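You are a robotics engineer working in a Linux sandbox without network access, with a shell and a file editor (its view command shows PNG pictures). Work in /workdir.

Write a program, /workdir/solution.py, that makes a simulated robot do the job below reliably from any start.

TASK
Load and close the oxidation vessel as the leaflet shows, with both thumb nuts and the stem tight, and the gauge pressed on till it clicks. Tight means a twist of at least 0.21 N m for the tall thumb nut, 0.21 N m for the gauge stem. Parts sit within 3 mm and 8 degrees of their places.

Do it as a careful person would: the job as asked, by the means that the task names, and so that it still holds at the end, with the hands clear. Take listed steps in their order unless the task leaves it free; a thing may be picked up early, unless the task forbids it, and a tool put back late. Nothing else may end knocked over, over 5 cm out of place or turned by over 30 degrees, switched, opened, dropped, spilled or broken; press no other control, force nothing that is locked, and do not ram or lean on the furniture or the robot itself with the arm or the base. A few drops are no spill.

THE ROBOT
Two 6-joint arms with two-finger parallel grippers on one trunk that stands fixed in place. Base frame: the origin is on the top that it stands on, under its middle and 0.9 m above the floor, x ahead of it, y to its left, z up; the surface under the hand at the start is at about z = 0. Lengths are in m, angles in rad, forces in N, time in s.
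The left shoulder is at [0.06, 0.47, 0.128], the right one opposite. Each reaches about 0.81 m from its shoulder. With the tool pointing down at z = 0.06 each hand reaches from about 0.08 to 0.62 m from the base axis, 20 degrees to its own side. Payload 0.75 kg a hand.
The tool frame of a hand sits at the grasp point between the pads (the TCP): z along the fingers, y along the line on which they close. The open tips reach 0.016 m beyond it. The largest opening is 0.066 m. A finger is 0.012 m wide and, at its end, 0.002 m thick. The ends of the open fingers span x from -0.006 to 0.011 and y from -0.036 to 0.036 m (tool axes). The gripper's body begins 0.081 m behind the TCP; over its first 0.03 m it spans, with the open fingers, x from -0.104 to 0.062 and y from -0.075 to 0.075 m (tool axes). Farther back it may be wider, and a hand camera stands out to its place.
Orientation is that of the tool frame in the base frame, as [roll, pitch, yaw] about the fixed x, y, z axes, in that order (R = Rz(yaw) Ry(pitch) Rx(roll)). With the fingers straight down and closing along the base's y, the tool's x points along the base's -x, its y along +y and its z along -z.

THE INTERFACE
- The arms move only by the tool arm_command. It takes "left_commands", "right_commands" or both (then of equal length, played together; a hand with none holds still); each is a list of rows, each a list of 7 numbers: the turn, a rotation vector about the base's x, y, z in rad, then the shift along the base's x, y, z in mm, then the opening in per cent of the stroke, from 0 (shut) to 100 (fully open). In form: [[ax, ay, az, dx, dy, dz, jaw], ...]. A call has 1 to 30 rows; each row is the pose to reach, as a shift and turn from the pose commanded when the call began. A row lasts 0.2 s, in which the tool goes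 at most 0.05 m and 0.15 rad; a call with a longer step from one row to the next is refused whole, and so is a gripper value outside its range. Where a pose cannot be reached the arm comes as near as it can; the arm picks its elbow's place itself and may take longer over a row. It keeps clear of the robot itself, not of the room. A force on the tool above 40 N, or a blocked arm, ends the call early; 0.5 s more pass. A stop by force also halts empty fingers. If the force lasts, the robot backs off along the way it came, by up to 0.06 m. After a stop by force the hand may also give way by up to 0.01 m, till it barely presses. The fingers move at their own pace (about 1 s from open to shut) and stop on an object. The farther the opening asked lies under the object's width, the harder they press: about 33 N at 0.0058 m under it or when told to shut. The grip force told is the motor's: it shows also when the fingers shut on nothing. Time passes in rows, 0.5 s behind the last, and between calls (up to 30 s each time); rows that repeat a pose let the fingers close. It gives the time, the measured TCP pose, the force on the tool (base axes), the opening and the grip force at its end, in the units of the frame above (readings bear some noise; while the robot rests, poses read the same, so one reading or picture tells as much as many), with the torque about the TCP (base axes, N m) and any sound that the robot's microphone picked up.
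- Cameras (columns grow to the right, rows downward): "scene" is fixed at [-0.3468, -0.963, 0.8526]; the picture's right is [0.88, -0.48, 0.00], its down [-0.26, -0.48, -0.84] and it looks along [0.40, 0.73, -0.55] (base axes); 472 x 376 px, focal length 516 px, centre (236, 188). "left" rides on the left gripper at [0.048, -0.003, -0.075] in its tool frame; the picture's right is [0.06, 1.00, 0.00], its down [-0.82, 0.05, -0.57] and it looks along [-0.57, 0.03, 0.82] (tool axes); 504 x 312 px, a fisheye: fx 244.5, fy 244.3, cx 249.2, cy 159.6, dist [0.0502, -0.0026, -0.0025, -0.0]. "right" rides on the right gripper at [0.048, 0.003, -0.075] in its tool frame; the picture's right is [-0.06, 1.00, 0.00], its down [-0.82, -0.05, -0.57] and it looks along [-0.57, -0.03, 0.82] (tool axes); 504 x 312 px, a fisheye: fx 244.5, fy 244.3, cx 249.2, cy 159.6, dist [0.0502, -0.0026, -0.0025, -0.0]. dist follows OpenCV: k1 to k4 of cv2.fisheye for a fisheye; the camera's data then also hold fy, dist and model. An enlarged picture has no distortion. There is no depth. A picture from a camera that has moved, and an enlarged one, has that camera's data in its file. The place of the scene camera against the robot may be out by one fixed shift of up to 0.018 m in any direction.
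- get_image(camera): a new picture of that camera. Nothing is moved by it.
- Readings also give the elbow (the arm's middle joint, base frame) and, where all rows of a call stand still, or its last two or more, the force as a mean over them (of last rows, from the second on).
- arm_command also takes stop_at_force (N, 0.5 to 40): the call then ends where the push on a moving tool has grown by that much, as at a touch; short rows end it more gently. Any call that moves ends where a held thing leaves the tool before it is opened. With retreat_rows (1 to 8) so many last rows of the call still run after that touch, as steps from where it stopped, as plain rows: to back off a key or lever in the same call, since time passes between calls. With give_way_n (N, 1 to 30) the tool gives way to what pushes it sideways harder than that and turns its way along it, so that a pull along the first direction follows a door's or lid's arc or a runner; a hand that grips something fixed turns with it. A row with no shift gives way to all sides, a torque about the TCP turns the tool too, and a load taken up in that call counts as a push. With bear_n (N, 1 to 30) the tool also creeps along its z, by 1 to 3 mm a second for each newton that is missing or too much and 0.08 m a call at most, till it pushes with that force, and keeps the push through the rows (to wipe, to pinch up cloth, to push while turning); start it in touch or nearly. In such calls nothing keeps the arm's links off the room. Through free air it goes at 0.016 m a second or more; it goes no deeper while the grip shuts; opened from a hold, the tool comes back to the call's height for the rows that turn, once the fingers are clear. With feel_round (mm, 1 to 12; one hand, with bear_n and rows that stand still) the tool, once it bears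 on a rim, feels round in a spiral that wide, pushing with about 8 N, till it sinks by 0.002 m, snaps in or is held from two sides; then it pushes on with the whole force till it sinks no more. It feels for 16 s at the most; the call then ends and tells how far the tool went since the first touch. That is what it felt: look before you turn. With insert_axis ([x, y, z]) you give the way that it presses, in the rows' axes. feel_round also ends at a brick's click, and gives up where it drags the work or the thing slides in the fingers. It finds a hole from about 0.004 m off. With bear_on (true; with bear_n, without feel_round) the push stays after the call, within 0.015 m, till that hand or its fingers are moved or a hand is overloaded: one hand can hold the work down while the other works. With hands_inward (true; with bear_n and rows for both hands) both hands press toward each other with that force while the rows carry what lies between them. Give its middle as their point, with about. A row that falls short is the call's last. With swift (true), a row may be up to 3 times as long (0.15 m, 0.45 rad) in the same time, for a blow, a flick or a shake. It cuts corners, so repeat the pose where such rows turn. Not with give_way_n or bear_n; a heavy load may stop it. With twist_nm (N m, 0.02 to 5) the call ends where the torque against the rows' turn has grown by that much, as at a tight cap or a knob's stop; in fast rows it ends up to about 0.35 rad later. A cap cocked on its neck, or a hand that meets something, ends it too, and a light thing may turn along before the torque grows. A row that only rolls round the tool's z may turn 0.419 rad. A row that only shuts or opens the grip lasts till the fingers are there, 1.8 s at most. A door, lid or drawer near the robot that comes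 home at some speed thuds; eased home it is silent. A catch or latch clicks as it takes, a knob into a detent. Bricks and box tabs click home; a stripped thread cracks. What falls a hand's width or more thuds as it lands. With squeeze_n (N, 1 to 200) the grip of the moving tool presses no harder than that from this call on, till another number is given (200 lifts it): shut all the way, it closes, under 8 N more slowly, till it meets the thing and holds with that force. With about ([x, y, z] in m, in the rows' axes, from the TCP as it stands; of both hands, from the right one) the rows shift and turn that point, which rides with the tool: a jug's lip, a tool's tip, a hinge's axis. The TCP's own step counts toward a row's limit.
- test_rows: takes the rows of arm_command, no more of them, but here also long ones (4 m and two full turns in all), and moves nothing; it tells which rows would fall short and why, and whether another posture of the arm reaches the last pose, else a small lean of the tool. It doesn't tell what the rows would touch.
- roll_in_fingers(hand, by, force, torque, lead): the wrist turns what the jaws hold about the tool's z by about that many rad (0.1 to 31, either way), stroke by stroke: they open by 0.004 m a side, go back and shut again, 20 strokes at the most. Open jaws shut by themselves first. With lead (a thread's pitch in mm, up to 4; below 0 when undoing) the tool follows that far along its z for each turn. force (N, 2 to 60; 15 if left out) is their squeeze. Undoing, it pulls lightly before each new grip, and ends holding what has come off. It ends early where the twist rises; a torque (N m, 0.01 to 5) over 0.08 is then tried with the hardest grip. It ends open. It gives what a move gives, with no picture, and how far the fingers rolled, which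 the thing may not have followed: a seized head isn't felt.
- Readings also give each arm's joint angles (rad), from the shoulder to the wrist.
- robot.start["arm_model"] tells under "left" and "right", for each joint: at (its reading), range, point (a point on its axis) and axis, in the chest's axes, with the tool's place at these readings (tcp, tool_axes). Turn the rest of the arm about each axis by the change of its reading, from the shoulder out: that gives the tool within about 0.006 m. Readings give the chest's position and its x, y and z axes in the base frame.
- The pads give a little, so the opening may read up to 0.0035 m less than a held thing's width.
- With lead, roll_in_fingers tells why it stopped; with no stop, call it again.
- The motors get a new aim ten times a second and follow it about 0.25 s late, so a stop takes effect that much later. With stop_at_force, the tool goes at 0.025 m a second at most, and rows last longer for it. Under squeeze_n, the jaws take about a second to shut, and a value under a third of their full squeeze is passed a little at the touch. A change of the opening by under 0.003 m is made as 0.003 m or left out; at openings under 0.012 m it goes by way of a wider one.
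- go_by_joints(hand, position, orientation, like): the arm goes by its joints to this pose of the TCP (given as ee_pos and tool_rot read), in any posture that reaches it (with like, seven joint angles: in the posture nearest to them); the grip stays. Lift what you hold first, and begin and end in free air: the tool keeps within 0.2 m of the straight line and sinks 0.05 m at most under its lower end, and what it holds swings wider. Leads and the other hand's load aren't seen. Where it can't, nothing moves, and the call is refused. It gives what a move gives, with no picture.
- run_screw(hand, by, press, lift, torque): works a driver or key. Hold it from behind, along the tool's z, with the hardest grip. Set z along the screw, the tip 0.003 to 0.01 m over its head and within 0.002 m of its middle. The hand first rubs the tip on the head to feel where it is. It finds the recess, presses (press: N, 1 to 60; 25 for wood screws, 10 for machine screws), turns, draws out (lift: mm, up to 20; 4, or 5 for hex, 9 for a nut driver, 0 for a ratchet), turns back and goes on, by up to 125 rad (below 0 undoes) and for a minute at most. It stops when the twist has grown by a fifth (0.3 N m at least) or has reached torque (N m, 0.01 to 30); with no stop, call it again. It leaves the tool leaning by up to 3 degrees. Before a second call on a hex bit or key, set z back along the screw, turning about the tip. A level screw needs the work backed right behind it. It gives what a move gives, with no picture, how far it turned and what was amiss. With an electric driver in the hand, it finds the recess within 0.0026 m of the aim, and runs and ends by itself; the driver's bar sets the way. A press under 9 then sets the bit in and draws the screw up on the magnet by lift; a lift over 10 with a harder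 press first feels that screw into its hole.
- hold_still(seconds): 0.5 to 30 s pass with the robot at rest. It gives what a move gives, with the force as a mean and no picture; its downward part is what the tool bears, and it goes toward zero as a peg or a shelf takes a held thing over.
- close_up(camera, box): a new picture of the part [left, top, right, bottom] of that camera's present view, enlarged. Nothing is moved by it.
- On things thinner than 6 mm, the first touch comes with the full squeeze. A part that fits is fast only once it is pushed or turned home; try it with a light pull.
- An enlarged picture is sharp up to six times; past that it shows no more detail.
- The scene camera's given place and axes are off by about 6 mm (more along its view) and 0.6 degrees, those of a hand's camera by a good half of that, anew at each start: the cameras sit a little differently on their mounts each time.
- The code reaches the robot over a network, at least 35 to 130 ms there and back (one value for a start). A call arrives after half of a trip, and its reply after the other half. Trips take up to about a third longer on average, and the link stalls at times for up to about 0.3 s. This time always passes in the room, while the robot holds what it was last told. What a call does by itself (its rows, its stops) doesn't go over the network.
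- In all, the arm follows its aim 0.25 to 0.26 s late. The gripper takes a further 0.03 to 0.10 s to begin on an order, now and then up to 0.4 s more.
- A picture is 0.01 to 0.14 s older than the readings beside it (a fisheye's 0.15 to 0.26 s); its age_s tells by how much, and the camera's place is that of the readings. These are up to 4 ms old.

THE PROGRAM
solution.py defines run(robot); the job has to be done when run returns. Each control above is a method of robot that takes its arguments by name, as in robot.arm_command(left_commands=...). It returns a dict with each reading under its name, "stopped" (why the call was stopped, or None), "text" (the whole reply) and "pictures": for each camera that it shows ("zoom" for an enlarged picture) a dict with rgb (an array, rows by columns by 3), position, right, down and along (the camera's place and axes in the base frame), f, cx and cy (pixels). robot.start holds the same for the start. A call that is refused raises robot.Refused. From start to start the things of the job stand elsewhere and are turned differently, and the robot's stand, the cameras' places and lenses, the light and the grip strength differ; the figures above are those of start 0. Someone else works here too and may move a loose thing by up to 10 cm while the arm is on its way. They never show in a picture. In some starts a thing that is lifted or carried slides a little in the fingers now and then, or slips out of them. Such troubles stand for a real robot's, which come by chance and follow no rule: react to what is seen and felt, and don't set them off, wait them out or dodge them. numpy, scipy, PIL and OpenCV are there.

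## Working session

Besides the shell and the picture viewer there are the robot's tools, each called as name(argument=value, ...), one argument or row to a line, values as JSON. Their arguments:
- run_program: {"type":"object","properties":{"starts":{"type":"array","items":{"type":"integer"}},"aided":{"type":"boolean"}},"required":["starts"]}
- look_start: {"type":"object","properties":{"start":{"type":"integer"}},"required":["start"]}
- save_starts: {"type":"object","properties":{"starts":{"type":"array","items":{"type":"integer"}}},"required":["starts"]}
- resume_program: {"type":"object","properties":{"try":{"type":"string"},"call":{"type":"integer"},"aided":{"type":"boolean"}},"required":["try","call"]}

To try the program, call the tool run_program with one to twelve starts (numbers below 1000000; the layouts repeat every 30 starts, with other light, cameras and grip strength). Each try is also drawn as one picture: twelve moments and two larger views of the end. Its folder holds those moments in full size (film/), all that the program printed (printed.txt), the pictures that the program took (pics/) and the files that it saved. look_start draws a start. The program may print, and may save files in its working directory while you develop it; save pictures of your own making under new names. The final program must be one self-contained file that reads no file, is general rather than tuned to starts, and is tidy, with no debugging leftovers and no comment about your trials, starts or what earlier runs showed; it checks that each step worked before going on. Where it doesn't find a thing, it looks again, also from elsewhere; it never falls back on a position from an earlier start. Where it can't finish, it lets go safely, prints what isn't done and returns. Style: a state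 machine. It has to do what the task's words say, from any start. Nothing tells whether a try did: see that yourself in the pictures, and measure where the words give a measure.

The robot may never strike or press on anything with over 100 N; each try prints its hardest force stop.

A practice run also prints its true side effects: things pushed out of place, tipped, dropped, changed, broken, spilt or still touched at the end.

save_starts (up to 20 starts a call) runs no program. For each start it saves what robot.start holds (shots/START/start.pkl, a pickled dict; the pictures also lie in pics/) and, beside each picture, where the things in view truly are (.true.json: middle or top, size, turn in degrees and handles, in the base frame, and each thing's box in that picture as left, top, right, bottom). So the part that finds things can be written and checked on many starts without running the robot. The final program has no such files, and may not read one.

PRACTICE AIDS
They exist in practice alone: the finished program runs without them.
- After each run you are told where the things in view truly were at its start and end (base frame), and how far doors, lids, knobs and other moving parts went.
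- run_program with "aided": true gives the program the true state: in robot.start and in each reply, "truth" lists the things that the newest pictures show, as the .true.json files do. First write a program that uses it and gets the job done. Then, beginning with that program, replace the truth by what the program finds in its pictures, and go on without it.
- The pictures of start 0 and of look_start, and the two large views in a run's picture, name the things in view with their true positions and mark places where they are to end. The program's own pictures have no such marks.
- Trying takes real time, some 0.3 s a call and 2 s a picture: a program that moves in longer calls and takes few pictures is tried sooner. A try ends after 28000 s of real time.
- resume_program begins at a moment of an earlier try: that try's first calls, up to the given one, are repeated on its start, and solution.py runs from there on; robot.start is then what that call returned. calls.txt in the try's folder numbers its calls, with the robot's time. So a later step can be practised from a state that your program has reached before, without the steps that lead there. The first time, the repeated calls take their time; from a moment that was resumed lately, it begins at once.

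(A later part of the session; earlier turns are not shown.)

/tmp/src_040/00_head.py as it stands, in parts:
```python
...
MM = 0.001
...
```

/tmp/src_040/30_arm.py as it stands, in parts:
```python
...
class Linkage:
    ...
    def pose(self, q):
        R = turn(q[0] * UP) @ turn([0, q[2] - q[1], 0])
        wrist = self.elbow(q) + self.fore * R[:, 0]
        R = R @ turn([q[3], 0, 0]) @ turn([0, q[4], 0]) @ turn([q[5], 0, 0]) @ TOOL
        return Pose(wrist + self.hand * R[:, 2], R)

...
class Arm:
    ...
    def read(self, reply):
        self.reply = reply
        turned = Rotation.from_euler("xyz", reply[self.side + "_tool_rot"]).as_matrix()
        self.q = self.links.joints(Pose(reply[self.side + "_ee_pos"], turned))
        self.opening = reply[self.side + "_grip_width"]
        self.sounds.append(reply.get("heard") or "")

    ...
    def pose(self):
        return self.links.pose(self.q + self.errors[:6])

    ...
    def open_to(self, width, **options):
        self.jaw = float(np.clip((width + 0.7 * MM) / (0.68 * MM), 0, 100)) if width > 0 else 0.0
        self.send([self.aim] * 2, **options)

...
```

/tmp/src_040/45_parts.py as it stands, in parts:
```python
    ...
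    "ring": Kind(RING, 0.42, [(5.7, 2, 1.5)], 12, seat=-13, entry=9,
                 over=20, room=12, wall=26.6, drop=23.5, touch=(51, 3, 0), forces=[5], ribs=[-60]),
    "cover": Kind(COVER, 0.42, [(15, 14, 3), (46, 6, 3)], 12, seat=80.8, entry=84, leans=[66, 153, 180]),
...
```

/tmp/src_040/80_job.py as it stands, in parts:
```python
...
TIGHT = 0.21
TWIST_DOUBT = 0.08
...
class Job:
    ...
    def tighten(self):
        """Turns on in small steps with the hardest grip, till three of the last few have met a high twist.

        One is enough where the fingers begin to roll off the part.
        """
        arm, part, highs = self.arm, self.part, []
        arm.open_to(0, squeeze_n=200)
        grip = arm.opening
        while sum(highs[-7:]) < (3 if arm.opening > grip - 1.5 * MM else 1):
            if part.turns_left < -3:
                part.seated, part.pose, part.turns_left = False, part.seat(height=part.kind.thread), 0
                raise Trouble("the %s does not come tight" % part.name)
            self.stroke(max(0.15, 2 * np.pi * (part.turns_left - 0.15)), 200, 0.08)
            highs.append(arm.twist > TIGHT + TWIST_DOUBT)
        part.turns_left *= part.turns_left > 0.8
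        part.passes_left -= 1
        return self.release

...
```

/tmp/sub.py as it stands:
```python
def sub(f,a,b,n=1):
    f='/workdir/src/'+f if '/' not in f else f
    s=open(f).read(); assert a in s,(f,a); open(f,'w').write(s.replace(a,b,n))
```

```bash
cd /workdir; cat > /tmp/e.py <<'EOF'
exec(open('/tmp/sub.py').read())
sub('80_job.py','''        arm, part, highs = self.arm, self.part, []
        arm.open_to(0, squeeze_n=200)
        grip = arm.opening
        while sum(highs[-7:]) < (3 if arm.opening > grip - 1.5 * MM else 1):
''','''        arm, part, highs, places = self.arm, self.part, [], []
        arm.open_to(0, squeeze_n=200)
        grip, rolling = arm.opening, False
        while sum(highs[-7:]) < (1 if rolling else 3):
''')
sub('80_job.py','''            highs.append(arm.twist > TIGHT + TWIST_DOUBT)
''','''            highs.append(arm.twist > TIGHT + TWIST_DOUBT)
            places = places[-2:] + [arm.pose.p[:2]]
            rolling = arm.opening < grip - 1.5 * MM or np.linalg.norm(places[-1] - places[0]) > 3 * MM
''')
sub('45_parts.py','drop=23.5','drop=21.5')
EOF
python3 /tmp/e.py; for s in 92 96; do echo == $s; n=$(grep -m1 "STATE lift head" runs/040_start$s/log.txt | sed 's/\[\([0-9]*\) .*/\1/'); m=$(grep -m1 "STATE plan washer" runs/040_start$s/log.txt | sed 's/\[\([0-9]*\) .*/\1/'); W=200 dev/lg 040_start$s $n $m "approach" | head -110; done
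```

```text
== 92
[379 757] f229_HEAD q 0.55 n 801 p [336.2 -185.7 0.3] d [0. -0.1 0.1] lean 0.2
[379 757] f230_HEAD q 0.56 n 802 p [336.2 -185.8 0.4] d [-0. -0.1 0.1] lean 0.1
[379 757] grasp depth [-0.11 0.21 0.94]
[379 757] TRUTH reach head [([0.344, -0.184, 0.025], 0, 0.0, -117.0)]
[379 757] STATE lift head right
[380 759] closed 0.0558 33.1
[382 760] f231_HEAD q 0.62 n 776 p [332.9 -189.8 33. ] d [0.2 0.1 0.2] lean 1.1
[382 760] f232_HEAD q 0.63 n 774 p [332.9 -189.7 33. ] d [0.2 0.1 0.1] lean 0.9
[382 760] held 0.0558 [3.25 0.19 5.73] [-0.18 0.1 -0.11]
[382 760] STATE carry head right
[384 772] STATE align head right
[385 772] f233_HEAD q 0.61 n 775 p [285.5 23. 127.7] d [0. -0. 0.1] lean 2.1
[385 772] f234_HEAD q 0.61 n 774 p [285.5 22.9 127.7] d [0. -0. 0.1] lean 2.3
[385 772] f235_mix q 0.52 n 470 p [283.8 18.8 -1.8] d [0.5 -1.8 -1.8] lean 1.1
[385 772] miss [-0.12 -5.82 -14.5 ] [1.93 -0.83 -0.73]
[389 782] f236_HEAD q 0.63 n 787 p [284.3 17.5 108. ] d [0. -0.1 -2.4] lean 0.0
[389 782] f237_HEAD q 0.63 n 787 p [284.3 17.5 107.9] d [-0. -0.1 -2.5] lean 0.1
[389 782] f238_mix q 0.52 n 435 p [283.5 19. -1.7] d [-0.5 1. 0.1] lean 0.6
[389 782] miss [0.41 1.29 5.33] [-0.05 -0. 0.21]
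[394 794] f239_HEAD q 0.27 n 787 p [284.4 19.1 114.2] d [0. 0. -1.6] lean 0.7
[394 794] f240_HEAD q 0.55 n 782 p [283.8 19.1 109.6] d [-0.2 0. -6.2] lean 1.7
[394 794] f241_mix q 0.56 n 435 p [283.7 18.8 -1.7] d [0.6 -0.9 -0.1] lean 1.2
[394 794] miss [1.82 -1.85 3.62] [0.04 -1.65 -1.65]
[399 806] f242_HEAD q 0.51 n 781 p [286.4 16.5 111.2] d [-0.1 0. -0.1] lean 0.6
[399 806] f243_HEAD q 0.51 n 781 p [286.4 16.5 111.2] d [-0.1 0. -0. ] lean 0.6
[399 806] f244_mix q 0.56 n 319 p [283.6 18.6 -2. ] d [-0.4 0.2 -0.3] lean 0.8
[399 806] miss [-1.38 1.27 1.75] [-0.04 -0.59 -0.76]
[404 819] f245_HEAD q 0.53 n 781 p [285.5 18.1 111.3] d [0. -0. 0.] lean 0.1
[404 819] f246_HEAD q 0.53 n 781 p [285.4 18.1 111.3] d [0. -0. 0.] lean 0.1
[404 819] f247_mix q 0.62 n 327 p [283.7 18.6 -1.6] d [-0.4 0.4 0.4] lean 0.2
[404 819] miss [-1.32 0.48 2.08] [-0.08 -0.02 1.05]
[406 823] f248_HEAD q 0.54 n 780 p [284.1 18.8 111.4] d [0. 0. 0.] lean 0.1
[406 823] f249_HEAD q 0.54 n 780 p [284.1 18.8 111.4] d [0. 0. 0.] lean 0.1
[406 823] f250_mix q 0.53 n 389 p [283.8 18.6 -1.6] d [0.2 0.1 0.1] lean 0.3
[406 823] miss [0.27 -0.08 2.07] [-0. -0.12 -0.22]
[406 823] STATE insert head right
[408 826] f251_HEAD q 0.55 n 777 p [284.1 18.7 110.8] d [-0. -0. -0.] lean 0.8
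[408 826] f252_HEAD q 0.55 n 777 p [284.1 18.7 110.8] d [-0. -0. 0.] lean 0.8
[408 826] f253_mix q 0.56 n 377 p [283.6 18.7 -1.1] d [-0.1 0. 0.5] lean 0.4
[408 826] lowered [-0.13 -0.05 19.92] wanted 9.0 0.8272 [2.2, 5.1, 1.1]
[408 826] TROUBLE insert the head does not go in [([0.29, 0.02, 0.136], 1, 0.11, 94.0)]
[408 826] STATE recover head right
[409 828] STATE carry head right
[411 837] STATE align head right
[412 837] f254_HEAD q 0.48 n 779 p [285.5 21.2 127.7] d [0. -0.1 -0. ] lean 1.0
[412 837] f255_HEAD q 0.49 n 777 p [285.5 21.2 127.7] d [0. -0.1 -0. ] lean 1.1
[412 837] f256_mix q 0.51 n 399 p [284.9 18.9 -1.2] d [1. -1.2 -1.2] lean 0.4
[412 837] miss [-0.08 -3.01 -13.84] [0.93 -0.42 -0.07]
[415 844] f257_HEAD q 0.52 n 781 p [285.6 18.1 113.5] d [0. 0. -0.1] lean 0.1
[415 844] f258_HEAD q 0.52 n 782 p [285.6 18.1 113.5] d [0. 0. -0.1] lean 0.1
[415 844] f259_mix q 0.52 n 405 p [284.5 18.4 -1.5] d [-0.3 -0.6 -0.3] lean 0.6
[415 844] miss [-0.38 -0.53 0.02] [0.07 -0.07 -0.85]
[420 857] f260_HEAD q 0.53 n 780 p [286.4 16.7 114. ] d [-0. 0. 0.] lean 0.1
[420 857] f261_HEAD q 0.53 n 780 p [286.4 16.7 114. ] d [-0. 0. 0.] lean 0.1
[420 857] f262_mix q 0.52 n 411 p [284.6 18.7 -1.7] d [0.1 0.2 -0.2] lean 0.6
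[420 857] miss [-1.17 0.91 -0.67] [0.09 -0.07 0.3 ]
[425 869] f263_HEAD q 0.53 n 779 p [284.9 17.9 115.8] d [0. -0. -0.] lean 0.2
[425 869] f264_HEAD q 0.53 n 781 p [284.9 17.9 115.8] d [0. 0. -0.] lean 0.2
[425 869] f265_mix q 0.53 n 398 p [284.5 18.6 -1.7] d [-0. -0.1 -0.1] lean 0.6
[425 869] miss [0.28 -0.34 -2.54] [-0.22 0.11 0.47]
[425 869] STATE insert head right
[427 872] f266_HEAD q 0.49 n 789 p [284.5 17.6 109.9] d [-0.1 -0.1 0.3] lean 1.4
[427 872] f267_HEAD q 0.49 n 788 p [284.5 17.6 109.9] d [-0.1 -0.1 0.4] lean 1.5
[427 872] f268_mix q 0.50 n 398 p [283.9 19.3 -0.3] d [-0.4 0.3 1.4] lean 1.1
[427 872] lowered [-0.32 -0.21 18.19] wanted 9.0 1.4346 [2.8, 8.2, 5.4]
[429 874] f269_HEAD q 0.35 n 795 p [284.4 17.8 109.6] d [-1.3 -0. 0.4] lean 0.8
[429 874] f270_HEAD q 0.35 n 795 p [284.5 17.8 109.6] d [-1.2 -0. 0.4] lean 0.6
[429 874] f271_mix q 0.51 n 365 p [284.4 18.6 -1.6] d [0.4 -0.6 -1.3] lean 1.0
[429 874] lowered [-0.78 0.63 19.18] wanted 9.0 0.7513 [2.7, 4.5, 10.0]
[429 874] TROUBLE insert the head does not go in [([0.292, 0.018, 0.135], 5, 0.107, -85.0)]
[429 874] STATE recover head right
[430 877] STATE carry head right
[431 880] STATE align head right
[432 880] f272_HEAD q 0.33 n 792 p [284.7 22. 123.9] d [0.3 0.2 -0.3] lean 0.7
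[432 880] f273_HEAD q 0.33 n 793 p [284.7 22.1 123.8] d [0.3 0.2 -0.3] lean 0.7
[432 880] f274_mix q 0.49 n 419 p [284.9 18.6 -0.6] d [0.7 -1.1 -0.6] lean 0.1
[432 880] miss [0.07 -3.38 -9.49] [0.18 0.64 -1.75]
[436 889] f275_HEAD q 0.34 n 791 p [284.2 18.4 114.1] d [0. -0. -0.] lean 0.3
[436 889] f276_HEAD q 0.34 n 792 p [284.2 18.4 114.1] d [0. -0. -0.] lean 0.3
[436 889] f277_mix q 0.50 n 385 p [284.8 18.3 -1.1] d [-0.4 -0.1 -0.5] lean 0.4
[436 889] miss [-0.23 0.38 -0.25] [-0.31 0.02 -0.22]
[436 889] STATE insert head right
[438 892] f278_HEAD q 0.32 n 801 p [284. 18.9 110.7] d [-0.3 -0.2 0.1] lean 1.9
[438 892] f279_HEAD q 0.32 n 799 p [284. 18.9 110.7] d [-0.4 -0.2 0.1] lean 1.7
[438 892] f280_mix q 0.49 n 379 p [284.7 18.7 -0.9] d [-0.2 0.2 0.3] lean 0.5
[438 892] lowered [0.05 0.12 19.54] wanted 9.0 1.8505 [4.4, 8.5, 1.9]
[438 892] TROUBLE insert the head does not go in [([0.292, 0.019, 0.136], 7, 0.106, -82.0)]
[438 892] STATE recover head right
[439 894] STATE set_down head right
[441 900] f281_HEAD q 0.21 n 795 p [335.7 -185.1 24.4] d [0.9 -0.3 -1.3] lean 0.6
[441 900] f282_HEAD q 0.40 n 816 p [335.5 -184.8 17.9] d [1.5 -0.6 -7.9] lean 2.8
[441 900] setting [0.34 -0.18 0.02] 2.9319
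[443 903] f283_HEAD q 0.43 n 817 p [335.9 -185.1 15.7] d [-0.1 0.2 0.3] lean 0.7
[443 903] f284_HEAD q 0.43 n 817 p [335.8 -185. 15.7] d [-0.1 0.2 0.3] lean 0.7
[443 903] setting [0.34 -0.19 0.02] 0.6786
[444 905] set [0.34 -0.19 -0. ] 0.5626
[447 909] STATE plan head right
[447 909] PLAN 0.66 right (56, 26, 10) tilt -30 [1.05 1.08 1.76 -0.62 0.91 1.96] None
[447 909] STATE reach head right
[450 913] f285_HEAD q 0.43 n 599 p [336.5 -185.8 0. ] d [-0.8 0.2 -0.3] lean 0.2
[450 913] f286_HEAD q 0.54 n 447 p [336.4 -185.8 0.1] d [-0.9 0.3 0.1] lean 0.2
[450 913] f287_HEAD q 0.54 n 596 p [336.4 -185.8 -0. ] d [-0. 0. -0.] lean 0.2
[452 917] f288_HEAD q 0.55 n 723 p [336.4 -186.2 0.1] d [-0.1 -0.4 0.2] lean 0.2
[452 917] f289_HEAD q 0.55 n 723 p [336.4 -186.2 0.1] d [-0.1 -0.4 0.2] lean 0.2
[452 917] grasp miss [-0.2 0.78 40.59] 0.041
[454 919] f290_HEAD q 0.55 n 750 p [336.3 -186.2 0.1] d [-0.1 -0. -0.1] lean 0.3
[454 919] f291_HEAD q 0.55 n 750 p [336.4 -186.3 0.1] d [-0.1 -0.1 -0.1] lean 0.3
[454 919] grasp depth [1.04 0.73 -0.16]
[454 919] TRUTH reach head [([0.344, -0.185, 0.025], 0, 0.0, -106.0)]
[454 919] STATE lift head right
== 96
[233 448] f154_HEAD q 0.62 n 808 p [376.2 -210.6 -0.8] d [0. -0.1 -0.1] lean 0.3
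[233 448] f155_HEAD q 0.62 n 808 p [376.1 -210.6 -0.7] d [-0. -0.1 -0. ] lean 0.3
[233 448] grasp depth [0.88 -0.74 0.85]
[233 448] TRUTH reach head [([0.376, -0.211, 0.025], 0, 0.0, 12.0)]
[233 448] STATE lift head right
[234 450] closed 0.0557 32.0
[236 451] f156_HEAD q 0.64 n 774 p [372.9 -213.5 34. ] d [0.4 -0.1 0.1] lean 1.6
[236 451] f157_HEAD q 0.64 n 773 p [372.9 -213.5 34. ] d [0.4 -0.1 0.1] lean 1.6
[236 451] held 0.0557 [4.35 0.34 5.69] [0.08 0.41 0.56]
[236 451] STATE carry head right
[238 463] STATE align head right
[239 463] f158_HEAD q 0.57 n 784 p [337.6 -26.9 121.6] d [-0.1 -0.2 -5.6] lean 1.7
[239 463] f159_HEAD q 0.57 n 784 p [337.6 -26.9 121.5] d [-0.1 -0.2 -5.7] lean 1.8
[239 463] f160_mix q 0.61 n 420 p [337.9 -30.7 0.3] d [1.5 -0.1 0.3] lean 0.2
[239 463] miss [0.33 -3.53 -6.28] [1.69 -0.19 0.17]
[242 470] f161_HEAD q 0.57 n 783 p [338. -30.4 118.5] d [-0. 0. -0.1] lean 0.4
[242 470] f162_HEAD q 0.57 n 783 p [338. -30.5 118.5] d [-0. 0. -0.1] lean 0.4
[242 470] f163_mix q 0.61 n 416 p [337.9 -30.9 0.5] d [0.1 -0.3 0.1] lean 0.2
[242 470] miss [0.18 -0.41 -3.04] [-0.24 -0.31 2.23]
[246 480] f164_HEAD q 0.58 n 787 p [337.7 -31.2 116. ] d [0. -0. 0.] lean 0.3
[246 480] f165_HEAD q 0.57 n 785 p [337.7 -31.2 116. ] d [0. -0. 0.] lean 0.3
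[246 480] f166_mix q 0.63 n 415 p [337.9 -30.5 0.2] d [0. 0.3 -0.2] lean 0.2
[246 480] miss [0.49 0.52 -0.72] [0.04 -0.26 3.05]
[248 484] f167_HEAD q 0.66 n 793 p [338. -30.4 117.6] d [-0. -0. -0.] lean 0.2
[248 484] f168_mix q 0.61 n 401 p [337.1 -31.3 -0.2] d [-0.3 -0.4 -0.4] lean 0.7
[248 484] miss [0.34 -0.14 -2.8 ] [-0.09 -0.16 3.76]
[250 487] f169_HEAD q 0.67 n 794 p [338.4 -30.4 113. ] d [-0. -0. 0.] lean 0.1
[250 487] f170_mix q 0.59 n 384 p [337. -31.2 -0.5] d [0.1 0.1 -0.3] lean 0.8
[250 487] miss [0.05 -0.05 1.55] [0.02 0.07 0.64]
[250 487] STATE insert head right
[252 489] f171_HEAD q 0.64 n 795 p [339.8 -29.3 111.5] d [0. 0. -0.] lean 1.6
[252 489] f172_mix q 0.64 n 324 p [337. -31. -0.4] d [0.3 -0.1 0.1] lean 1.0
[252 489] lowered [1.07 1.47 19.88] wanted 9.0 1.5953 [2.8, 5.5, 2.3]
[252 489] TROUBLE insert the head does not go in [([0.34, -0.029, 0.137], 2, 0.109, -90.0)]
[252 489] STATE recover head right
[253 491] STATE carry head right
[255 500] STATE align head right
[256 500] f173_HEAD q 0.70 n 795 p [337. -29.4 126.8] d [-0. -0. -0.1] lean 2.1
[256 500] f174_mix q 0.61 n 377 p [338.5 -30.3 -0.5] d [1.8 0.3 -0.5] lean 0.2
[256 500] miss [1.06 -0.67 -12.37] [1.71 -1.23 -0.02]
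[260 508] f175_HEAD q 0.71 n 795 p [337.5 -29.4 117.3] d [-0. -0. -0.] lean 0.3
[260 508] f176_mix q 0.59 n 418 p [338. -30.6 -0.9] d [-0.4 -0.2 -0.4] lean 0.3
[260 508] miss [0.18 -0.8 -3.24] [-0.2 -0.24 -0.29]
[262 512] f177_HEAD q 0.70 n 795 p [337.2 -30.7 112.9] d [0. -0. -0.] lean 0.2
[262 512] f178_mix q 0.59 n 404 p [338. -30.4 -0.9] d [0.1 0.1 0. ] lean 0.2
[262 512] miss [0.57 0.41 1.21] [0.21 -0.11 0.24]
[264 515] f179_HEAD q 0.71 n 795 p [337.8 -30. 114.2] d [-0. -0. 0.] lean 0.1
[264 515] f180_mix q 0.58 n 427 p [338. -30.5 -0.8] d [-0. 0. 0.1] lean 0.2
[264 515] miss [-0.11 -0.12 0.02] [-0.1 -0.04 -0.12]
[264 515] STATE insert head right
[266 517] f181_HEAD q 0.69 n 775 p [337.8 -30.6 99.2] d [0. -0. -0.] lean 0.2
[266 517] f182_mix q 0.57 n 429 p [337.6 -30.7 -0.9] d [-0.2 -0.2 -0.1] lean 0.2
[266 517] lowered [0.12 -0.14 8.07] wanted 9.0 0.1733 [3.6, 5.3, -5.1]
[268 519] f183_HEAD q 0.69 n 771 p [337.8 -30.6 92. ] d [0. -0. -0.] lean 0.5
[268 519] f184_mix q 0.56 n 444 p [337.4 -30.7 -0.8] d [-0.1 0. 0.1] lean 0.3
[268 519] lowered [0.11 -0.19 0.77] wanted 0.0 0.5207 [4.2, 6.5, 0.6]
[268 519] TRUTH insert head [([0.34, -0.03, 0.117], 0, 0.092, 90.0)]
[268 519] STATE release head right
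[271 523] STATE check head right
[272 523] f185_mix q 0.60 n 352 p [337.4 -30.2 -3.3] d [-0.1 0.2 -2.5] lean 0.1
[272 523] f186_HEAD q 0.64 n 637 p [337.5 -30.7 91.2] d [0.2 -0.4 2.4] lean 0.4
[272 523] f187_HEAD q 0.64 n 637 p [337.5 -30.7 91.3] d [0.2 -0.4 2.5] lean 0.4
[272 523] inspect head 0.6355 True [-0.38 -0.07 2.42] 0.3638
[272 523] TRUTH check head [([0.34, -0.03, 0.117], 0, 0.092, 90.0)]
[272 523] STATE plan washer right
```

```bash
cd /workdir; cat src/20_vision.py; cat dev/show.py; cat dev/cp.py
```

```text
# ------------------------------------------------------------------ vision

BORDER = 56


class View:
    """An undistorted picture, the camera's pose, and where the fingers hide it."""

    def __init__(self, picture, camera, fingers=()):
        self.rgb, self.camera, self.f = picture["rgb"], camera, picture["f"]
        self.centre = np.array([picture["cx"], picture["cy"]]) - 0.5
        rgb = cv2.GaussianBlur(self.rgb.astype(np.float32), (0, 0), 0.8)
        tone = np.sqrt(rgb * 255 + 400)
        warmth = 200 * (rgb[..., 0] - rgb[..., 2]) / (rgb[..., 0] + rgb[..., 2] + 40)
        self.layers = np.dstack([tone, warmth])
        self.free = np.zeros(rgb.shape[:2], np.uint8)
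        self.free[7:-7, 7:-7] = 1
        self.slopes = {}
        for corners in fingers:
            self.hide(corners)

    def hide(self, corners):
        """Leaves out of account what the solid with these corners covers."""
        hull = cv2.convexHull(np.round(self.pixel(corners)).astype(np.int32))
        cv2.fillConvexPoly(self.free, hull, 0)
        cv2.polylines(self.free, [hull], True, 0, 7)
        self.slopes = {}

    def paint(self):
        """Brightness and warmth of each pixel, against the table's."""
        some = self.rgb[self.free > 0][::20].astype(np.float32)
        ranked = some[np.argsort(some.sum(1))]
        rgb = self.rgb / (np.median(ranked[int(0.45 * len(some)):int(0.85 * len(some))], 0) + 1)
        return np.dstack([rgb.mean(2), (rgb[..., 0] - rgb[..., 2]) / (rgb[..., 0] + rgb[..., 2] + 0.2)])

    def pixel(self, points):
        v = self.camera.local(points)
        return self.centre + self.f * v[..., :2] / np.maximum(v[..., 2:], 0.005)

    def ray(self, pixels):
        a = (np.asarray(pixels, float) - self.centre) / self.f
        return unit(np.concatenate([a, np.ones(a.shape[:-1] + (1,))], -1) @ self.camera.R.T)

    def on_level(self, pixels, height):
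        ray = self.ray(pixels)
        return self.camera.p + ray * (height - self.camera.p[2]) / ray[..., 2:]

    def sees(self, pixels):
        i = np.clip(np.round(pixels), 0, np.array(self.free.shape[::-1]) - 1).astype(int)
        return self.free[i[..., 1], i[..., 0]] > 0

    def sample(self, pixels):
        grid = np.asarray(pixels, np.float32)
        return cv2.remap(self.layers, grid[..., 0], grid[..., 1], cv2.INTER_LINEAR,
                         borderMode=cv2.BORDER_REPLICATE)

    def edge_maps(self, shrink):
        if shrink not in self.slopes:
            small = cv2.resize(self.layers, None, fx=1 / shrink, fy=1 / shrink, interpolation=cv2.INTER_AREA)
            free = cv2.resize(self.free, small.shape[1::-1], interpolation=cv2.INTER_NEAREST)
            maps = cv2.GaussianBlur(edge_maps(small) * free[..., None], (0, 0), 1.0)
            self.slopes[shrink] = cv2.copyMakeBorder(maps, *[BORDER] * 4, cv2.BORDER_CONSTANT)
        return self.slopes[shrink]


def edge_maps(layers):
    """Six maps: edge direction (as a double angle), rise of warmth, rise of brightness."""
    gx, gy = (cv2.Sobel(layers, cv2.CV_32F, *order) / 8 for order in ((1, 0), (0, 1)))
    xx, xy, yy = ((a[..., :3] * b[..., :3]).mean(2) for a, b in ((gx, gx), (gx, gy), (gy, gy)))
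    plain = 1 / (xx + yy + 3.0 ** 2)
    warm = 1 / np.sqrt(gx[..., 3] ** 2 + gy[..., 3] ** 2 + 8.0 ** 2)
    lx, ly = gx[..., :3].mean(2), gy[..., :3].mean(2)
    light = 1 / np.sqrt(lx ** 2 + ly ** 2 + 10.0 ** 2)
    return np.dstack([(xx - yy) * plain, 2 * xy * plain, gx[..., 3] * warm, gy[..., 3] * warm,
                      lx * light, ly * light])


class Outline:
    """The edges that a shape should show in a view, with the colour step across each."""

    def __init__(self, view, shape, pose, others=(), spacing=4.0, margin=0):
        eye = view.camera.p
        grain = np.linalg.norm(pose.at(shape.middle) - eye) / view.f
        local, along = shape.edges(pose.local(eye), spacing * grain)
        points = pose.at(local)
        pixels = view.pixel(points)
        along = unit(view.pixel(pose.at(local + 1e-4 * along)) - pixels)
        normal = np.c_[along[:, 1], -along[:, 0]]
        keep = (abs(pixels - 252) < 252 + margin).all(1) if margin else view.sees(pixels)
        local, points, pixels, normal = local[keep], points[keep], pixels[keep], normal[keep]
        rays = view.ray(np.vstack([pixels + 0.8 * normal, pixels - 0.8 * normal]))
        depth, colour = shape.cast(pose.local(eye), rays @ pose.R)
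        for other, place in others:
            nearer, its = other.cast(place.local(eye), rays @ place.R)
            depth, colour = np.minimum(depth, nearer), np.where(nearer < depth, its, colour)
        depth, colour = depth.reshape(2, -1), colour.reshape(2, -1)
        keep = depth.max(0) > np.linalg.norm(points - eye, axis=1) - 0.4 * MM - 1.5 * grain
        self.local, self.pixels, self.normal = local[keep], pixels[keep], normal[keep]
        self.warm = np.sign(WARMTH[colour[0]] - WARMTH[colour[1]])[keep]
        self.light = (DARKNESS[colour[1]] - DARKNESS[colour[0]])[keep] * (self.warm == 0)
        self.weight = np.where((self.warm != 0) | (self.light != 0), 2.0, 1.0)

    def weights(self):
        """What each point wants to see in the six edge maps."""
        nx, ny = self.normal.T
        return np.c_[nx * nx - ny * ny, 2 * nx * ny, 2 * self.warm[:, None] * self.normal,
                     1.5 * self.light[:, None] * self.normal].astype(np.float32)

    def best_shift(self, view, reach):
        """The shift in the picture, of up to reach pixels, that lays most points on edges."""
        shrink = 2 if reach < 70 else 3
        w = int(reach / shrink) + 1
        maps = view.edge_maps(shrink)
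        skip = 1 + len(self.pixels) // 160
        total = np.zeros((2 * w + 1, 2 * w + 1), np.float32)
        corners = np.floor((self.pixels[::skip] + 0.5) / shrink).astype(int) + BORDER - w
        for (x, y), wants in zip(corners, self.weights()[::skip]):
            total += maps[y:y + 2 * w + 1, x:x + 2 * w + 1] @ wants
        y, x = np.unravel_index(total.argmax(), total.shape)
        return (np.array([x, y]) - w) * shrink, total.max() / self.weight[::skip].sum()


def nearest_edges(view, pixels, normal, warm, light, reach):
    """For each point, how far along its normal the likeliest edge lies, and how clear it is."""
    steps = np.arange(-reach - 1, reach + 1.01, 0.5)
    line = pixels[:, None] + normal[:, None] * steps[:, None]
    aside = 1.3 * np.c_[-normal[:, 1], normal[:, 0]][:, None]
    values = sum(view.sample(line + k * aside) for k in (-1, 0, 1)) / 3
    rise, steps = values[:, 2:] - values[:, :-2], steps[1:-1]
    plain = np.linalg.norm(rise[..., :3], axis=2) / np.sqrt(3)
    signed = np.maximum(0.7 * warm[:, None] * rise[..., 3] + 0.6 * light[:, None] * rise[..., :3].mean(2), 0)
    strength = np.where(((warm != 0) | (light != 0))[:, None], signed + 0.1 * plain, plain)
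    peak = np.zeros_like(strength)
    inner = strength[:, 1:-1]
    peak[:, 1:-1] = inner * ((inner >= strength[:, :-2]) & (inner > strength[:, 2:]))
    best = (peak / (peak + 8) * np.exp(-0.5 * (steps / (0.6 * reach)) ** 2)).argmax(1).clip(1, len(steps) - 2)
    rows = np.arange(len(pixels))
    a, b, c = (strength[rows, best + k] for k in (-1, 0, 1))
    offset = steps[best] + 0.5 * np.clip(0.5 * (a - c) / (a - 2 * b + c - 1e-9), -1, 1)
    return offset, np.clip((peak[rows, best] - 1.2) / 4, 0, 1)


class Fit:
    """A shape's pose in a view. quality is the share of its edges that were found."""

    def __init__(self, pose, quality=0.0, count=0, cost=0.0):
        self.pose, self.quality, self.count, self.cost = pose, quality, count, cost


def refine(view, shape, pose, guess, stiffness, others, reaches):
    """Moves a pose onto the nearest edges; stiffness ties it to the guess."""
    pivot = guess.at(shape.middle)
    for reach in reaches:
        seen = Outline(view, shape, pose, others)
        if len(seen.pixels) < 12:
            return Fit(guess)
        offset, clear = nearest_edges(view, seen.pixels, seen.normal, seen.warm, seen.light, reach)
        target = seen.pixels + seen.normal * offset[:, None]
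        for _ in range(3):
            points, middle = pose.at(seen.local), pose.at(shape.middle)
            v = view.camera.local(points)
            miss = ((view.pixel(points) - target) * seen.normal).sum(1)
            pull = np.c_[seen.normal, -(seen.normal * v[:, :2]).sum(1) / v[:, 2]] * (view.f / v[:, 2:])
            pull = pull @ view.camera.R.T
            J = np.c_[pull, np.cross(points - middle, pull)]
            w = 0.15 * clear * seen.weight / (1 + (miss / max(0.5, reach / 4)) ** 2)
            off = np.r_[middle - pivot, turn_vector(pose.R @ guess.R.T)]
            step = -np.linalg.solve(J.T @ (J * w[:, None]) + stiffness, J.T @ (w * miss) + stiffness @ off)
            pose = pose.moved(step[:3], step[3:], middle)
    found = clear * np.exp(-0.5 * (miss / (0.6 + view.f / 3000)) ** 2)
    return Fit(pose, found @ seen.weight / seen.weight.sum(), len(found), off @ stiffness @ off)


def spread(shift, spin, axes=np.eye(3)):
    """Stiffness of a guess that is good to so many metres and radians along the given axes."""
    out = np.zeros((6, 6))
    out[:3, :3] = axes @ np.diag(np.broadcast_to(shift, 3) ** -2.0) @ axes.T
    out[3:, 3:] = axes @ np.diag(np.broadcast_to(spin, 3) ** -2.0) @ axes.T
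    return out


def slide(view, shape, pose, stiffness, others):
    """Slides a pose across the view to where its outline lies best on edges; gives a score and that pose."""
    middle, eye = pose.at(shape.middle), view.camera.p
    seen = Outline(view, shape, pose, others, 6.0)
    if len(seen.pixels) < 10:
        return 0.0, pose
    across = np.eye(3) - np.outer(unit(middle - eye), unit(middle - eye))
    doubt = np.sqrt(np.linalg.eigvalsh(across @ np.linalg.inv(stiffness)[:3, :3] @ across)[-1])
    shift, score = seen.best_shift(view, np.clip(2.5 * doubt * view.f / np.linalg.norm(middle - eye), 4, 150))
    ray = view.ray(view.pixel(middle) + shift)
    length = (ray @ stiffness[:3, :3] @ (middle - eye)) / (ray @ stiffness[:3, :3] @ ray)
    return score, pose.moved(eye + ray * length - middle)


def fit(view, shape, guesses, stiffness, others=(), tries=4):
    """The pose near one of the guesses at which the shape best matches the view."""
    if len(guesses) > 5:
        guesses = sorted(guesses, key=lambda guess: -slide(view, shape, guess, stiffness, others)[0])[:5]
    starts = []
    for guess in guesses:
        sight = guess.at(shape.middle) - view.camera.p
        distance, way = np.linalg.norm(sight), unit(sight)
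        deep = 1 / np.sqrt(way @ stiffness[:3, :3] @ way)
        notch = 2.5 * distance ** 2 / (view.f * shape.size)
        notches = min(4, int(2.2 * deep / notch))
        starts += [(*slide(view, shape, guess.moved(way * k * max(notch, 0.5 * deep)), stiffness, others), guess)
                   for k in range(-notches, notches + 1)]
    starts.sort(key=lambda start: -start[0])
    fits = [refine(view, shape, pose, guess, stiffness, others, (6, 4, 3, 2, 2)) for _, pose, guess in starts[:tries]]
    return max(fits, key=lambda found: found.quality - 0.002 * found.cost)


def fit_anyhow(view, shape, guess, stiffness, wilder, looser, others):
    """Fits a shape where it is expected, unless one of the wilder guesses suits the view clearly better."""
    found = fit(view, shape, [guess], stiffness, others)
    other = fit(view, shape, wilder, looser, others, tries=8) if found.quality < 0.64 else found
    better = other.quality > 1.25 * found.quality and other.quality * other.count > found.quality * found.count
    return other if better else found


def likeness(view, shape, pose, others=()):
    """How well the picture's colours suit the shape's, from 0 to 1."""
    outline = view.pixel(pose.at(shape.skin()))
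    pixels = np.stack(np.meshgrid(*np.linspace(outline.min(0), outline.max(0), 36).T), -1).reshape(-1, 2)
    pixels = pixels[view.sees(pixels)]
    rays, eye = view.ray(pixels), view.camera.p
    depth, colour = shape.cast(pose.local(eye), rays @ pose.R)
    for other, place in others:
        depth[other.cast(place.local(eye), rays @ place.R)[0] < depth] = np.inf
    seen, colour = view.paint[tuple(pixels[depth < np.inf].round().astype(int).T[::-1])], colour[depth < np.inf]
    suits = 1.0
    for one in np.flatnonzero(np.bincount(colour) > max(6, 0.06 * len(colour))):
        middle = np.median(seen[colour == one], 0)
        off = (middle - np.clip(middle, *LOOKS[one])) / [0.1, 0.04]
        suits /= 1 + off @ off
    return suits
# show.py RUN cols width fit-numbers...  : overlays of logged fits
exec(open('/workdir/dev/lib.py').read())
def load_fit(f):
    d=pickle.load(open(f,'rb')); c=d['centre']+.5
    v=View(dict(rgb=cv2.imdecode(d['png'],1),f=d['f'],cx=c[0],cy=c[1]),Pose(*d['camera'])); v.free=np.unpackbits(d['free']).reshape(504,504)
    d['view']=v; d['S']=Shape(*d['bodies']); d['O']=[(Shape(*b),Pose(*p)) for b,p in d['others']]; d['G']=[Pose(*g) for g in d['guesses']]; d['P']=Pose(*d['pose'])
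    return d
def rundir(r): return sorted(glob.glob('/workdir/runs/%s*'%r))[-1]
if __name__=='__main__':
    R=rundir(sys.argv[1]); ims=[]
    for n in sys.argv[4:]:
        raw=n.endswith('r'); ds=[load_fit(glob.glob(R+'/fits/f%03d_*'%int(k))[0]) for k in n.rstrip('r').split('+')]
        sc=max(1,int(sys.argv[3])/504)
        im=overlay(ds[0]['view'],[] if raw else [(d['S'],d['P'],d['O']) for d in ds],sc,gamma=.85)
        cv2.putText(im,'%s q%.2f'%(n,ds[0]['quality']),(5,20),0,.7,(0,0,255),2); ims.append(im)
    mont(ims,'/workdir/view/m.png',int(sys.argv[2]),w=int(sys.argv[3]))
# load_cp(run, call) -> job from a checkpoint, offline
exec(open('/workdir/dev/sv.py').read())
import io
class _R:
    class Refused(Exception): pass
def load_cp(run,tag):
    f=sorted(glob.glob('/workdir/runs/%s*/cp/%s*.pkl'%(run,tag)))[0]
    S={**globals(),**{'K'+k:v for k,v in KINDS.items()},'robot':_R,'refused':_R.Refused}
    class U(pickle.Unpickler):
        def persistent_load(s,k): return S[k] if isinstance(k,str) else {**k[1],'rgb':cv2.imdecode(k[2],1)}
        def find_class(s,m,n): return globals()[n] if n in globals() and isinstance(globals()[n],type) else super().find_class(m,n)
    return U(open(f,'rb')).load()[1]
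```

```bash
cd /workdir; export OMP_NUM_THREADS=1 OPENBLAS_NUM_THREADS=1; python3 dev/show.py 040_start92 3 400 267 270 273 279 281 282
```

```text
(no output)
```

View /workdir/view/m.png

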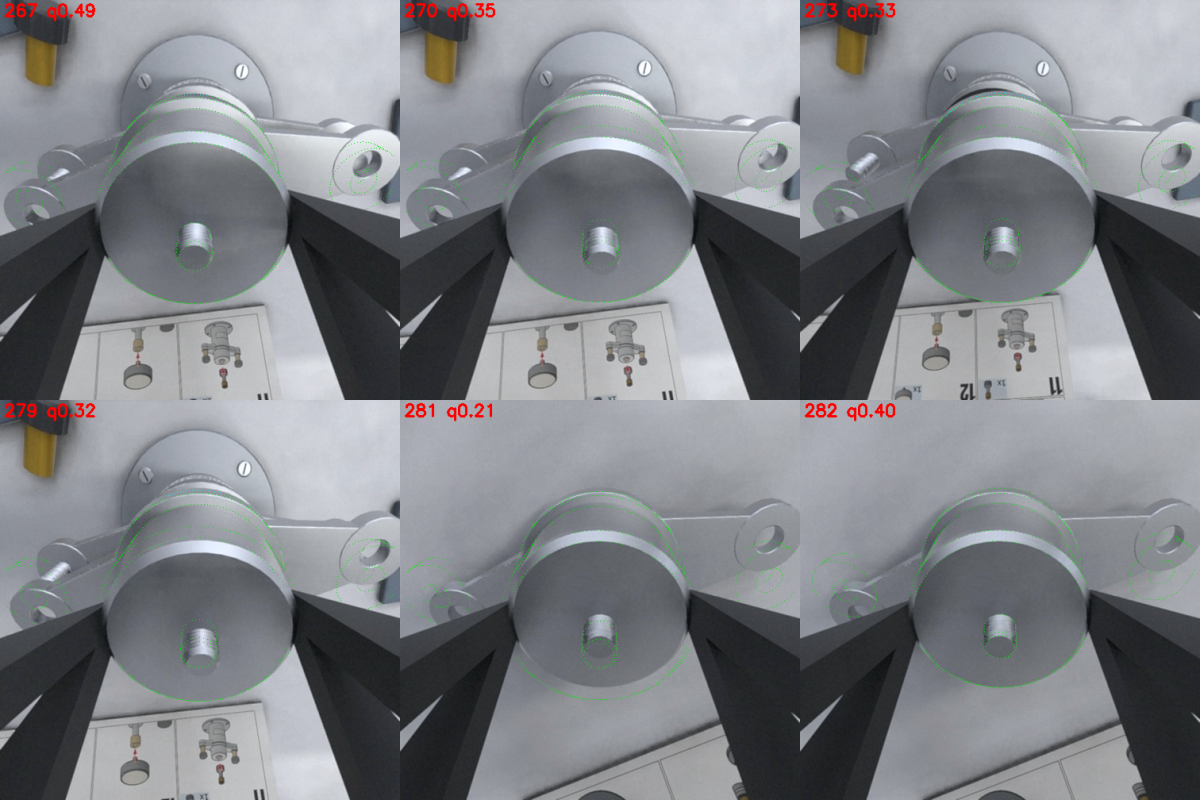

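```bash
cd /workdir; cat src/55_find.py src/50_survey.py; sed -n 60,130p src/10_shape.py
```

```text
# ----------------------------------------------------------------- finding

LEAFLET_LEAN = 0.52
LEAFLET_ROWS = np.array([8, 96, 184, 272]) * MM
LEAFLET_COLUMNS = [(-202, 8, 272), (-121, 8, 272), (-40, 8, 272), (40, 96, 272), (81, 8, 96), (121, 96, 272), (202, 8, 272)]


def support(views, points, along, dark_left=0):
    """How clearly the views show an edge through each point; bare table counts against it."""
    total = np.zeros(points.shape[:-1], np.float32)
    for view in views:
        pixels = view.pixel(points)
        seen = view.sees(pixels)
        x, y = unit(view.pixel((points + MM * along)[seen]) - pixels[seen]).T
        column, row = (pixels[seen] / 3).astype(int).T + BORDER
        maps = view.edge_maps(3)[row, column]
        total[seen] += (maps[:, 0] * (y * y - x * x) - maps[:, 1] * 2 * x * y - 0.08
                        + 2 * dark_left * (maps[:, 5] * x - maps[:, 4] * y))
    return total


def find_leaflet(views, vessel):
    """The leaflet's pose: x out of its face, y along its foot. Its printed grid shows where it is."""
    def face(x, yaw):
        return Pose([x, vessel.p[1], 0], turn((np.pi + yaw) * UP) @ turn([0, -LEAFLET_LEAN, 0]))

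    faces = [face(x, yaw) for x in vessel.p[0] + np.arange(0.1, 0.4, 0.004) for yaw in np.arange(-0.5, 0.5, 0.02)]
    rows = np.array(list(itertools.product([0], np.arange(-0.4, 0.3, 0.025), LEAFLET_ROWS[:3]))) * [1, -1, 1]
    scores = support(views, np.array([pose.at(rows) for pose in faces]), np.array([pose.R[None, :, 1] for pose in faces]))
    grid = [([0, y, z], [0, 1, 0]) for y in np.arange(-0.2, 0.21, 0.02) for z in LEAFLET_ROWS]
    grid += [([0, y * MM, z * MM], [0, 0, 1]) for y, low, high in LEAFLET_COLUMNS for z in range(low + 5, high, 10)]
    points, along = np.array(grid).transpose(1, 0, 2)
    poses = [faces[k] @ Pose([0, y, 0]) for k in np.argsort(-np.maximum(scores, 0).sum(1))[:25]
             for y in np.arange(-0.3, 0.4, 0.004)]
    scores = support(views, np.array([pose.at(points) for pose in poses]), np.array([along @ pose.R.T for pose in poses]))
    log("leaflet", scores.sum(1).max())
    return poses[scores.sum(1).argmax()]


def find_board(views, board, part):
    """The pose of the dark board on one of whose ribs the part lies, or None."""
    corners = board.half * [[1, 1, 0], [-1, 1, 0], [-1, -1, 0], [1, -1, 0], [1, 1, 0]]
    sides = [(a + (b - a) * t, unit(b - a)) for a, b in zip(corners, corners[1:])
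             for t in np.arange(0.005, np.linalg.norm(b - a), 0.01) / np.linalg.norm(b - a)]
    points, along = np.array(sides).transpose(1, 0, 2)
    poses = [upright([*part.middle[:2], 0], yaw) @ Pose([-rib, 0, 0])
             for rib in part.kind.ribs for yaw in np.arange(0, 2 * np.pi, 0.04)]
    shifts = np.array(list(itertools.product((-0.005, 0, 0.005), (-0.005, 0, 0.005), [BOARD_TOP])))[:, None, None]
    points, along = np.array([pose.at(points) for pose in poses]), np.array([along @ pose.R.T for pose in poses])
    scores = sum(support([view], points + shifts, along, 1).sum(2).max(0) for view in views
                 if view.sees(view.pixel(part.middle + 0.03 * np.vstack([np.eye(3), -np.eye(3)]))).any())
    log("board", board.name, np.max(scores))
    return poses[np.argmax(scores)] if np.max(scores) > 15 else None


def search(view, shape, rests, keep=3):
    """The likeliest poses of a shape, in any of its resting ones, wherever the view shows more than bare table."""
    busy = np.linalg.norm(view.edge_maps(2)[BORDER:-BORDER, BORDER:-BORDER, :2], axis=2) > 0.3
    if shape.warm_share > 0.2:
        busy &= view.paint[::2, ::2, 1] > 0.15
    starts = []
    for row, column in np.argwhere(busy.reshape(6, 42, 6, 42).sum((1, 3)) > 12):
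        place = np.array([column, row]) * 84.0 + 42
        for rest in rests if view.ray(place)[2] < -0.4 else ():
            middle = rest.at(shape.middle)
            seen = Outline(view, shape, rest.moved(view.on_level(place, middle[2]) - middle), (), 6.0, margin=44)
            if len(seen.pixels) >= 10:
                shift, score = seen.best_shift(view, 44)
                starts.append((score, rest.moved(view.on_level(place + shift, middle[2]) - middle)))
    chosen = []
    for score, pose in sorted(starts, key=lambda start: -start[0]):
        if len(chosen) < keep and all(np.linalg.norm(pose.at(shape.middle) - other.at(shape.middle)) > 0.02
                                      for other in chosen):
            chosen.append(pose)
    return chosen


def headed(shape, pose, poses):
    """The pose turned about its axis till the shape's two ears match the views, given where each one shows it."""
    def score(spin):
        outlines = {view: Outline(view, shape, one @ upright([0, 0, 0], pose.yaw + spin - one.yaw), (), 6.0)
                    for view, one in poses.items()}
        return (1 - 0.04 * abs(spin)) * sum(seen.best_shift(view, 3)[1] * len(seen.pixels)
                                            for view, seen in outlines.items())

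    return pose @ upright([0, 0, 0], max(np.arange(-31, 32) * 0.05, key=score))


def judge(views, shape, pose, others):
    """How surely the views show the shape near this pose, where they put it, and where each one does."""
    doubt = spread((0.009, 0.009, 0.005), (0.12, 0.12, 0.3) if pose.lean > 0.3 else (0.02, 0.02, 0.2))
    shares, scores, poses = [], [], {}
    for view in views:
        share = view.sees(view.pixel(pose.at(shape.skin()))).mean()
        if share > 0.6:
            found = fit(view, shape, [pose], doubt, others, tries=1)
            if found.count > 0.5 * len(Outline(view, shape, found.pose).pixels):
                shares.append(share ** 3)
                scores.append(found.quality * likeness(view, shape, found.pose, others))
                poses[view] = found.pose
    if not shares:
        return 0.0, pose, poses
    weights = np.multiply(shares, np.power(scores, 3)) + 1e-9
    best = list(poses.values())[weights.argmax()]
    middle = np.average([one.at(shape.middle) for one in poses.values()], 0, weights)
    return np.dot(shares, scores) / (sum(shares) + 0.2), best.moved(middle - best.at(shape.middle)), poses
# ------------------------------------------------------------------ survey

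WIDE = (130, 0, 370, 240)


def calibrate(sightings, arms, vessel):
    """Sets the arms' errors so that all sightings agree on one upright vessel; gives its pose."""
    top = [0, 0, 0.07]
    doubt = np.tile([0.03, 0.02, 0.02, 0.05, 0.05, 0.05, 0.006, 0.006, 0.006], len(arms))

    def misses(x):
        place, errors = upright([x[0], x[1], 0], x[2]), dict(zip(arms, x[3:].reshape(-1, 9)))
        out = [x[3:] / doubt]
        for arm, q, seen, blur in sightings:
            pose = arm.camera(q, errors[arm]) @ seen
            out += [(pose.at(top) - place.at(top)) / (blur * MM), turn_vector(pose.R @ place.R.T) / (blur * 0.008)]
        return np.concatenate(out)

    x = least_squares(misses, np.r_[vessel.p[:2], vessel.yaw, np.ravel([arm.errors for arm in arms])],
                      loss="soft_l1", x_scale=0.01).x
    for arm, errors in zip(arms, x[3:].reshape(-1, 9)):
        arm.errors = errors
    return upright([x[0], x[1], 0], x[2])
    def edges(self, eye, step):
        """Points on the rims and outlines as seen from eye, and their directions."""
        points, along = [], []
        for x, y, r, z in self.rims:
            count = max(10, int(2 * np.pi * r / step))
            a = 2 * np.pi * (np.arange(count) + 0.5) / count
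            points.append(np.c_[x + r * np.cos(a), y + r * np.sin(a), np.full(count, z)])
            along.append(np.c_[-np.sin(a), np.cos(a), np.zeros(count)])
        for x, y, r, z0, z1 in self.sides:
            away = np.hypot(eye[0] - x, eye[1] - y)
            if away > 1.05 * r:
                count = max(3, int((z1 - z0) / step))
                z = z0 + (z1 - z0) * (np.arange(count) + 0.5) / count
                for side in (1, -1):
                    a = np.arctan2(eye[1] - y, eye[0] - x) + side * np.arccos(r / away)
                    points.append(np.c_[np.full(count, x + r * np.cos(a)),
                                        np.full(count, y + r * np.sin(a)), z])
                    along.append(np.tile(UP, (count, 1)))
        return np.vstack(points), np.vstack(along)

    def cast(self, eye, rays):
        """How far each ray from eye runs till it meets the part, and the colour there."""
        x, y, r0, z0, r1, z1, colour = self.faces.T
        slope = (r1 - r0) / (z1 - z0)
        dx, dy, dz = rays.T[:, :, None]
        ex, ey, er, dr = eye[0] - x, eye[1] - y, r0 + slope * (eye[2] - z0), slope * dz
        a = dx * dx + dy * dy - dr * dr
        b = ex * dx + ey * dy - er * dr
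        square = (er * dx - ex * dr) ** 2 + (er * dy - ey * dr) ** 2 - (ex * dy - ey * dx) ** 2
        root = np.sqrt(np.maximum(square, 0))
        depth = np.full(a.shape, np.inf)
        for t in ((-b - root) / a, (-b + root) / a):
            share = (eye[2] + t * dz - z0) / (z1 - z0)
            depth = np.where((square > 0) & (t > 0) & (share >= 0) & (share <= 1) & (t < depth), t, depth)
        nearest = depth.min(1)
        return nearest, np.where(np.isfinite(nearest), colour[depth.argmin(1)], PLAIN).astype(int)


def washer(colour, inner, outer, thick, at=(0, 0)):
    return body(colour, inner, 0, outer, 0, outer, thick, inner, thick, inner, 0, at=at)


def ears(bottom, top):
    """The tapered arms from the middle out to the studs; they only hide what is behind them."""
    return [body(PLAIN, 0, bottom, r, bottom, r, top, 0, top, at=(side * x, 0), edges=False)
            for side in (1, -1) for x, r in ((38, 13), (50, 10.5))]


STUD = 62
VESSEL = Shape(
    body(PLAIN, 51.8, 0, 51.8, 7.2, 30, 7.2, 30, 80),
    body(PLAIN, 30, 80, 30.9, 80, 30.9, 87.9, 24.9, 87.9, 23.7, 86.7, 23.7, 20, 0, 20),
    *[body(PLAIN, 0, 78, 11.8, 78, 11.8, 87.9, 3.8, 87.9, 3.8, 110, 0, 110, at=(x, 0)) for x in (STUD, -STUD)],
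    *[body(PLAIN, 4.1, 7.2, 4.1, 9.4, 0, 9.4, at=at) for at in itertools.product((30.5, -30.5), repeat=2)],
    *ears(81, 87))
LINER = Shape(body(BLUE, 23.1, 71.7, 23.1, 77.4), body(CLEAR, 23, 0, 23, 84, 20.5, 84))
COIL = Shape(body(WARM, 16.3, 1, 18.8, 1, 18.8, 73, 16.3, 73, 16.3, 1))
COVER = Shape(body(WHITE, 0, 0, 20, 0, 20, 3.2, 23, 3.2, 23, 8, 22, 9, 7.5, 9, 7.5, 15.5, 6, 17, 0, 17))
SPRING = Shape(body(DULL, 8.9, 1.5, 10.6, 1.5, 10.6, 14.5, 8.9, 14.5, 8.9, 1.5))
RING = Shape(washer(BLACK, 23.8, 29.5, 3))
HEAD = Shape(body(PLAIN, 0, 0, 31, 0, 31, 8, 28, 8, 28, 38, 26, 40, 4.7, 40, 4.7, 49.3, 4, 50, 0, 50),
             *[washer(PLAIN, 4.72, 12, 8, at=(x, 0)) for x in (STUD, -STUD)], *ears(0, 7.5))
WASHER = Shape(washer(SHINY, 4.8, 10, 2))
NUT = Shape(body(WARM, 4.2, 20, 4.2, 1, 5.4, 0, 7.8, 0, 7.8, 26.2),
            body(BLACK, 7.8, 26.2, 13.9, 26.2, 13.9, 38.6, 12.5, 40, 0, 40))
GASKET = Shape(washer(WARM, 5.4, 12, 2))
STEM = Shape(body(DULL, 0, 0, 13.8, 0, 13.8, 16, 6, 16, 6, 44),
             body(WARM, 6, 44, 9.25, 44, 9.25, 60, 8.3, 61, 5.5, 61, 4.1, 59.5, 4.1, 49))
GAUGE = Shape(body(WARM, 0, 0, 3.1, 0, 3.7, 0.6, 3.7, 10.9, 8.6, 10.9, 8.6, 18.2),
              body(PLAIN, 8.6, 18.2, 24.2, 18.2, 26, 20, 26, 37.3, 23.5, 38.5),
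              body(WHITE, 23.5, 38.5, 0, 38.5), body(BLACK, 1.85, 38.5, 1.85, 39, 0, 39))
```

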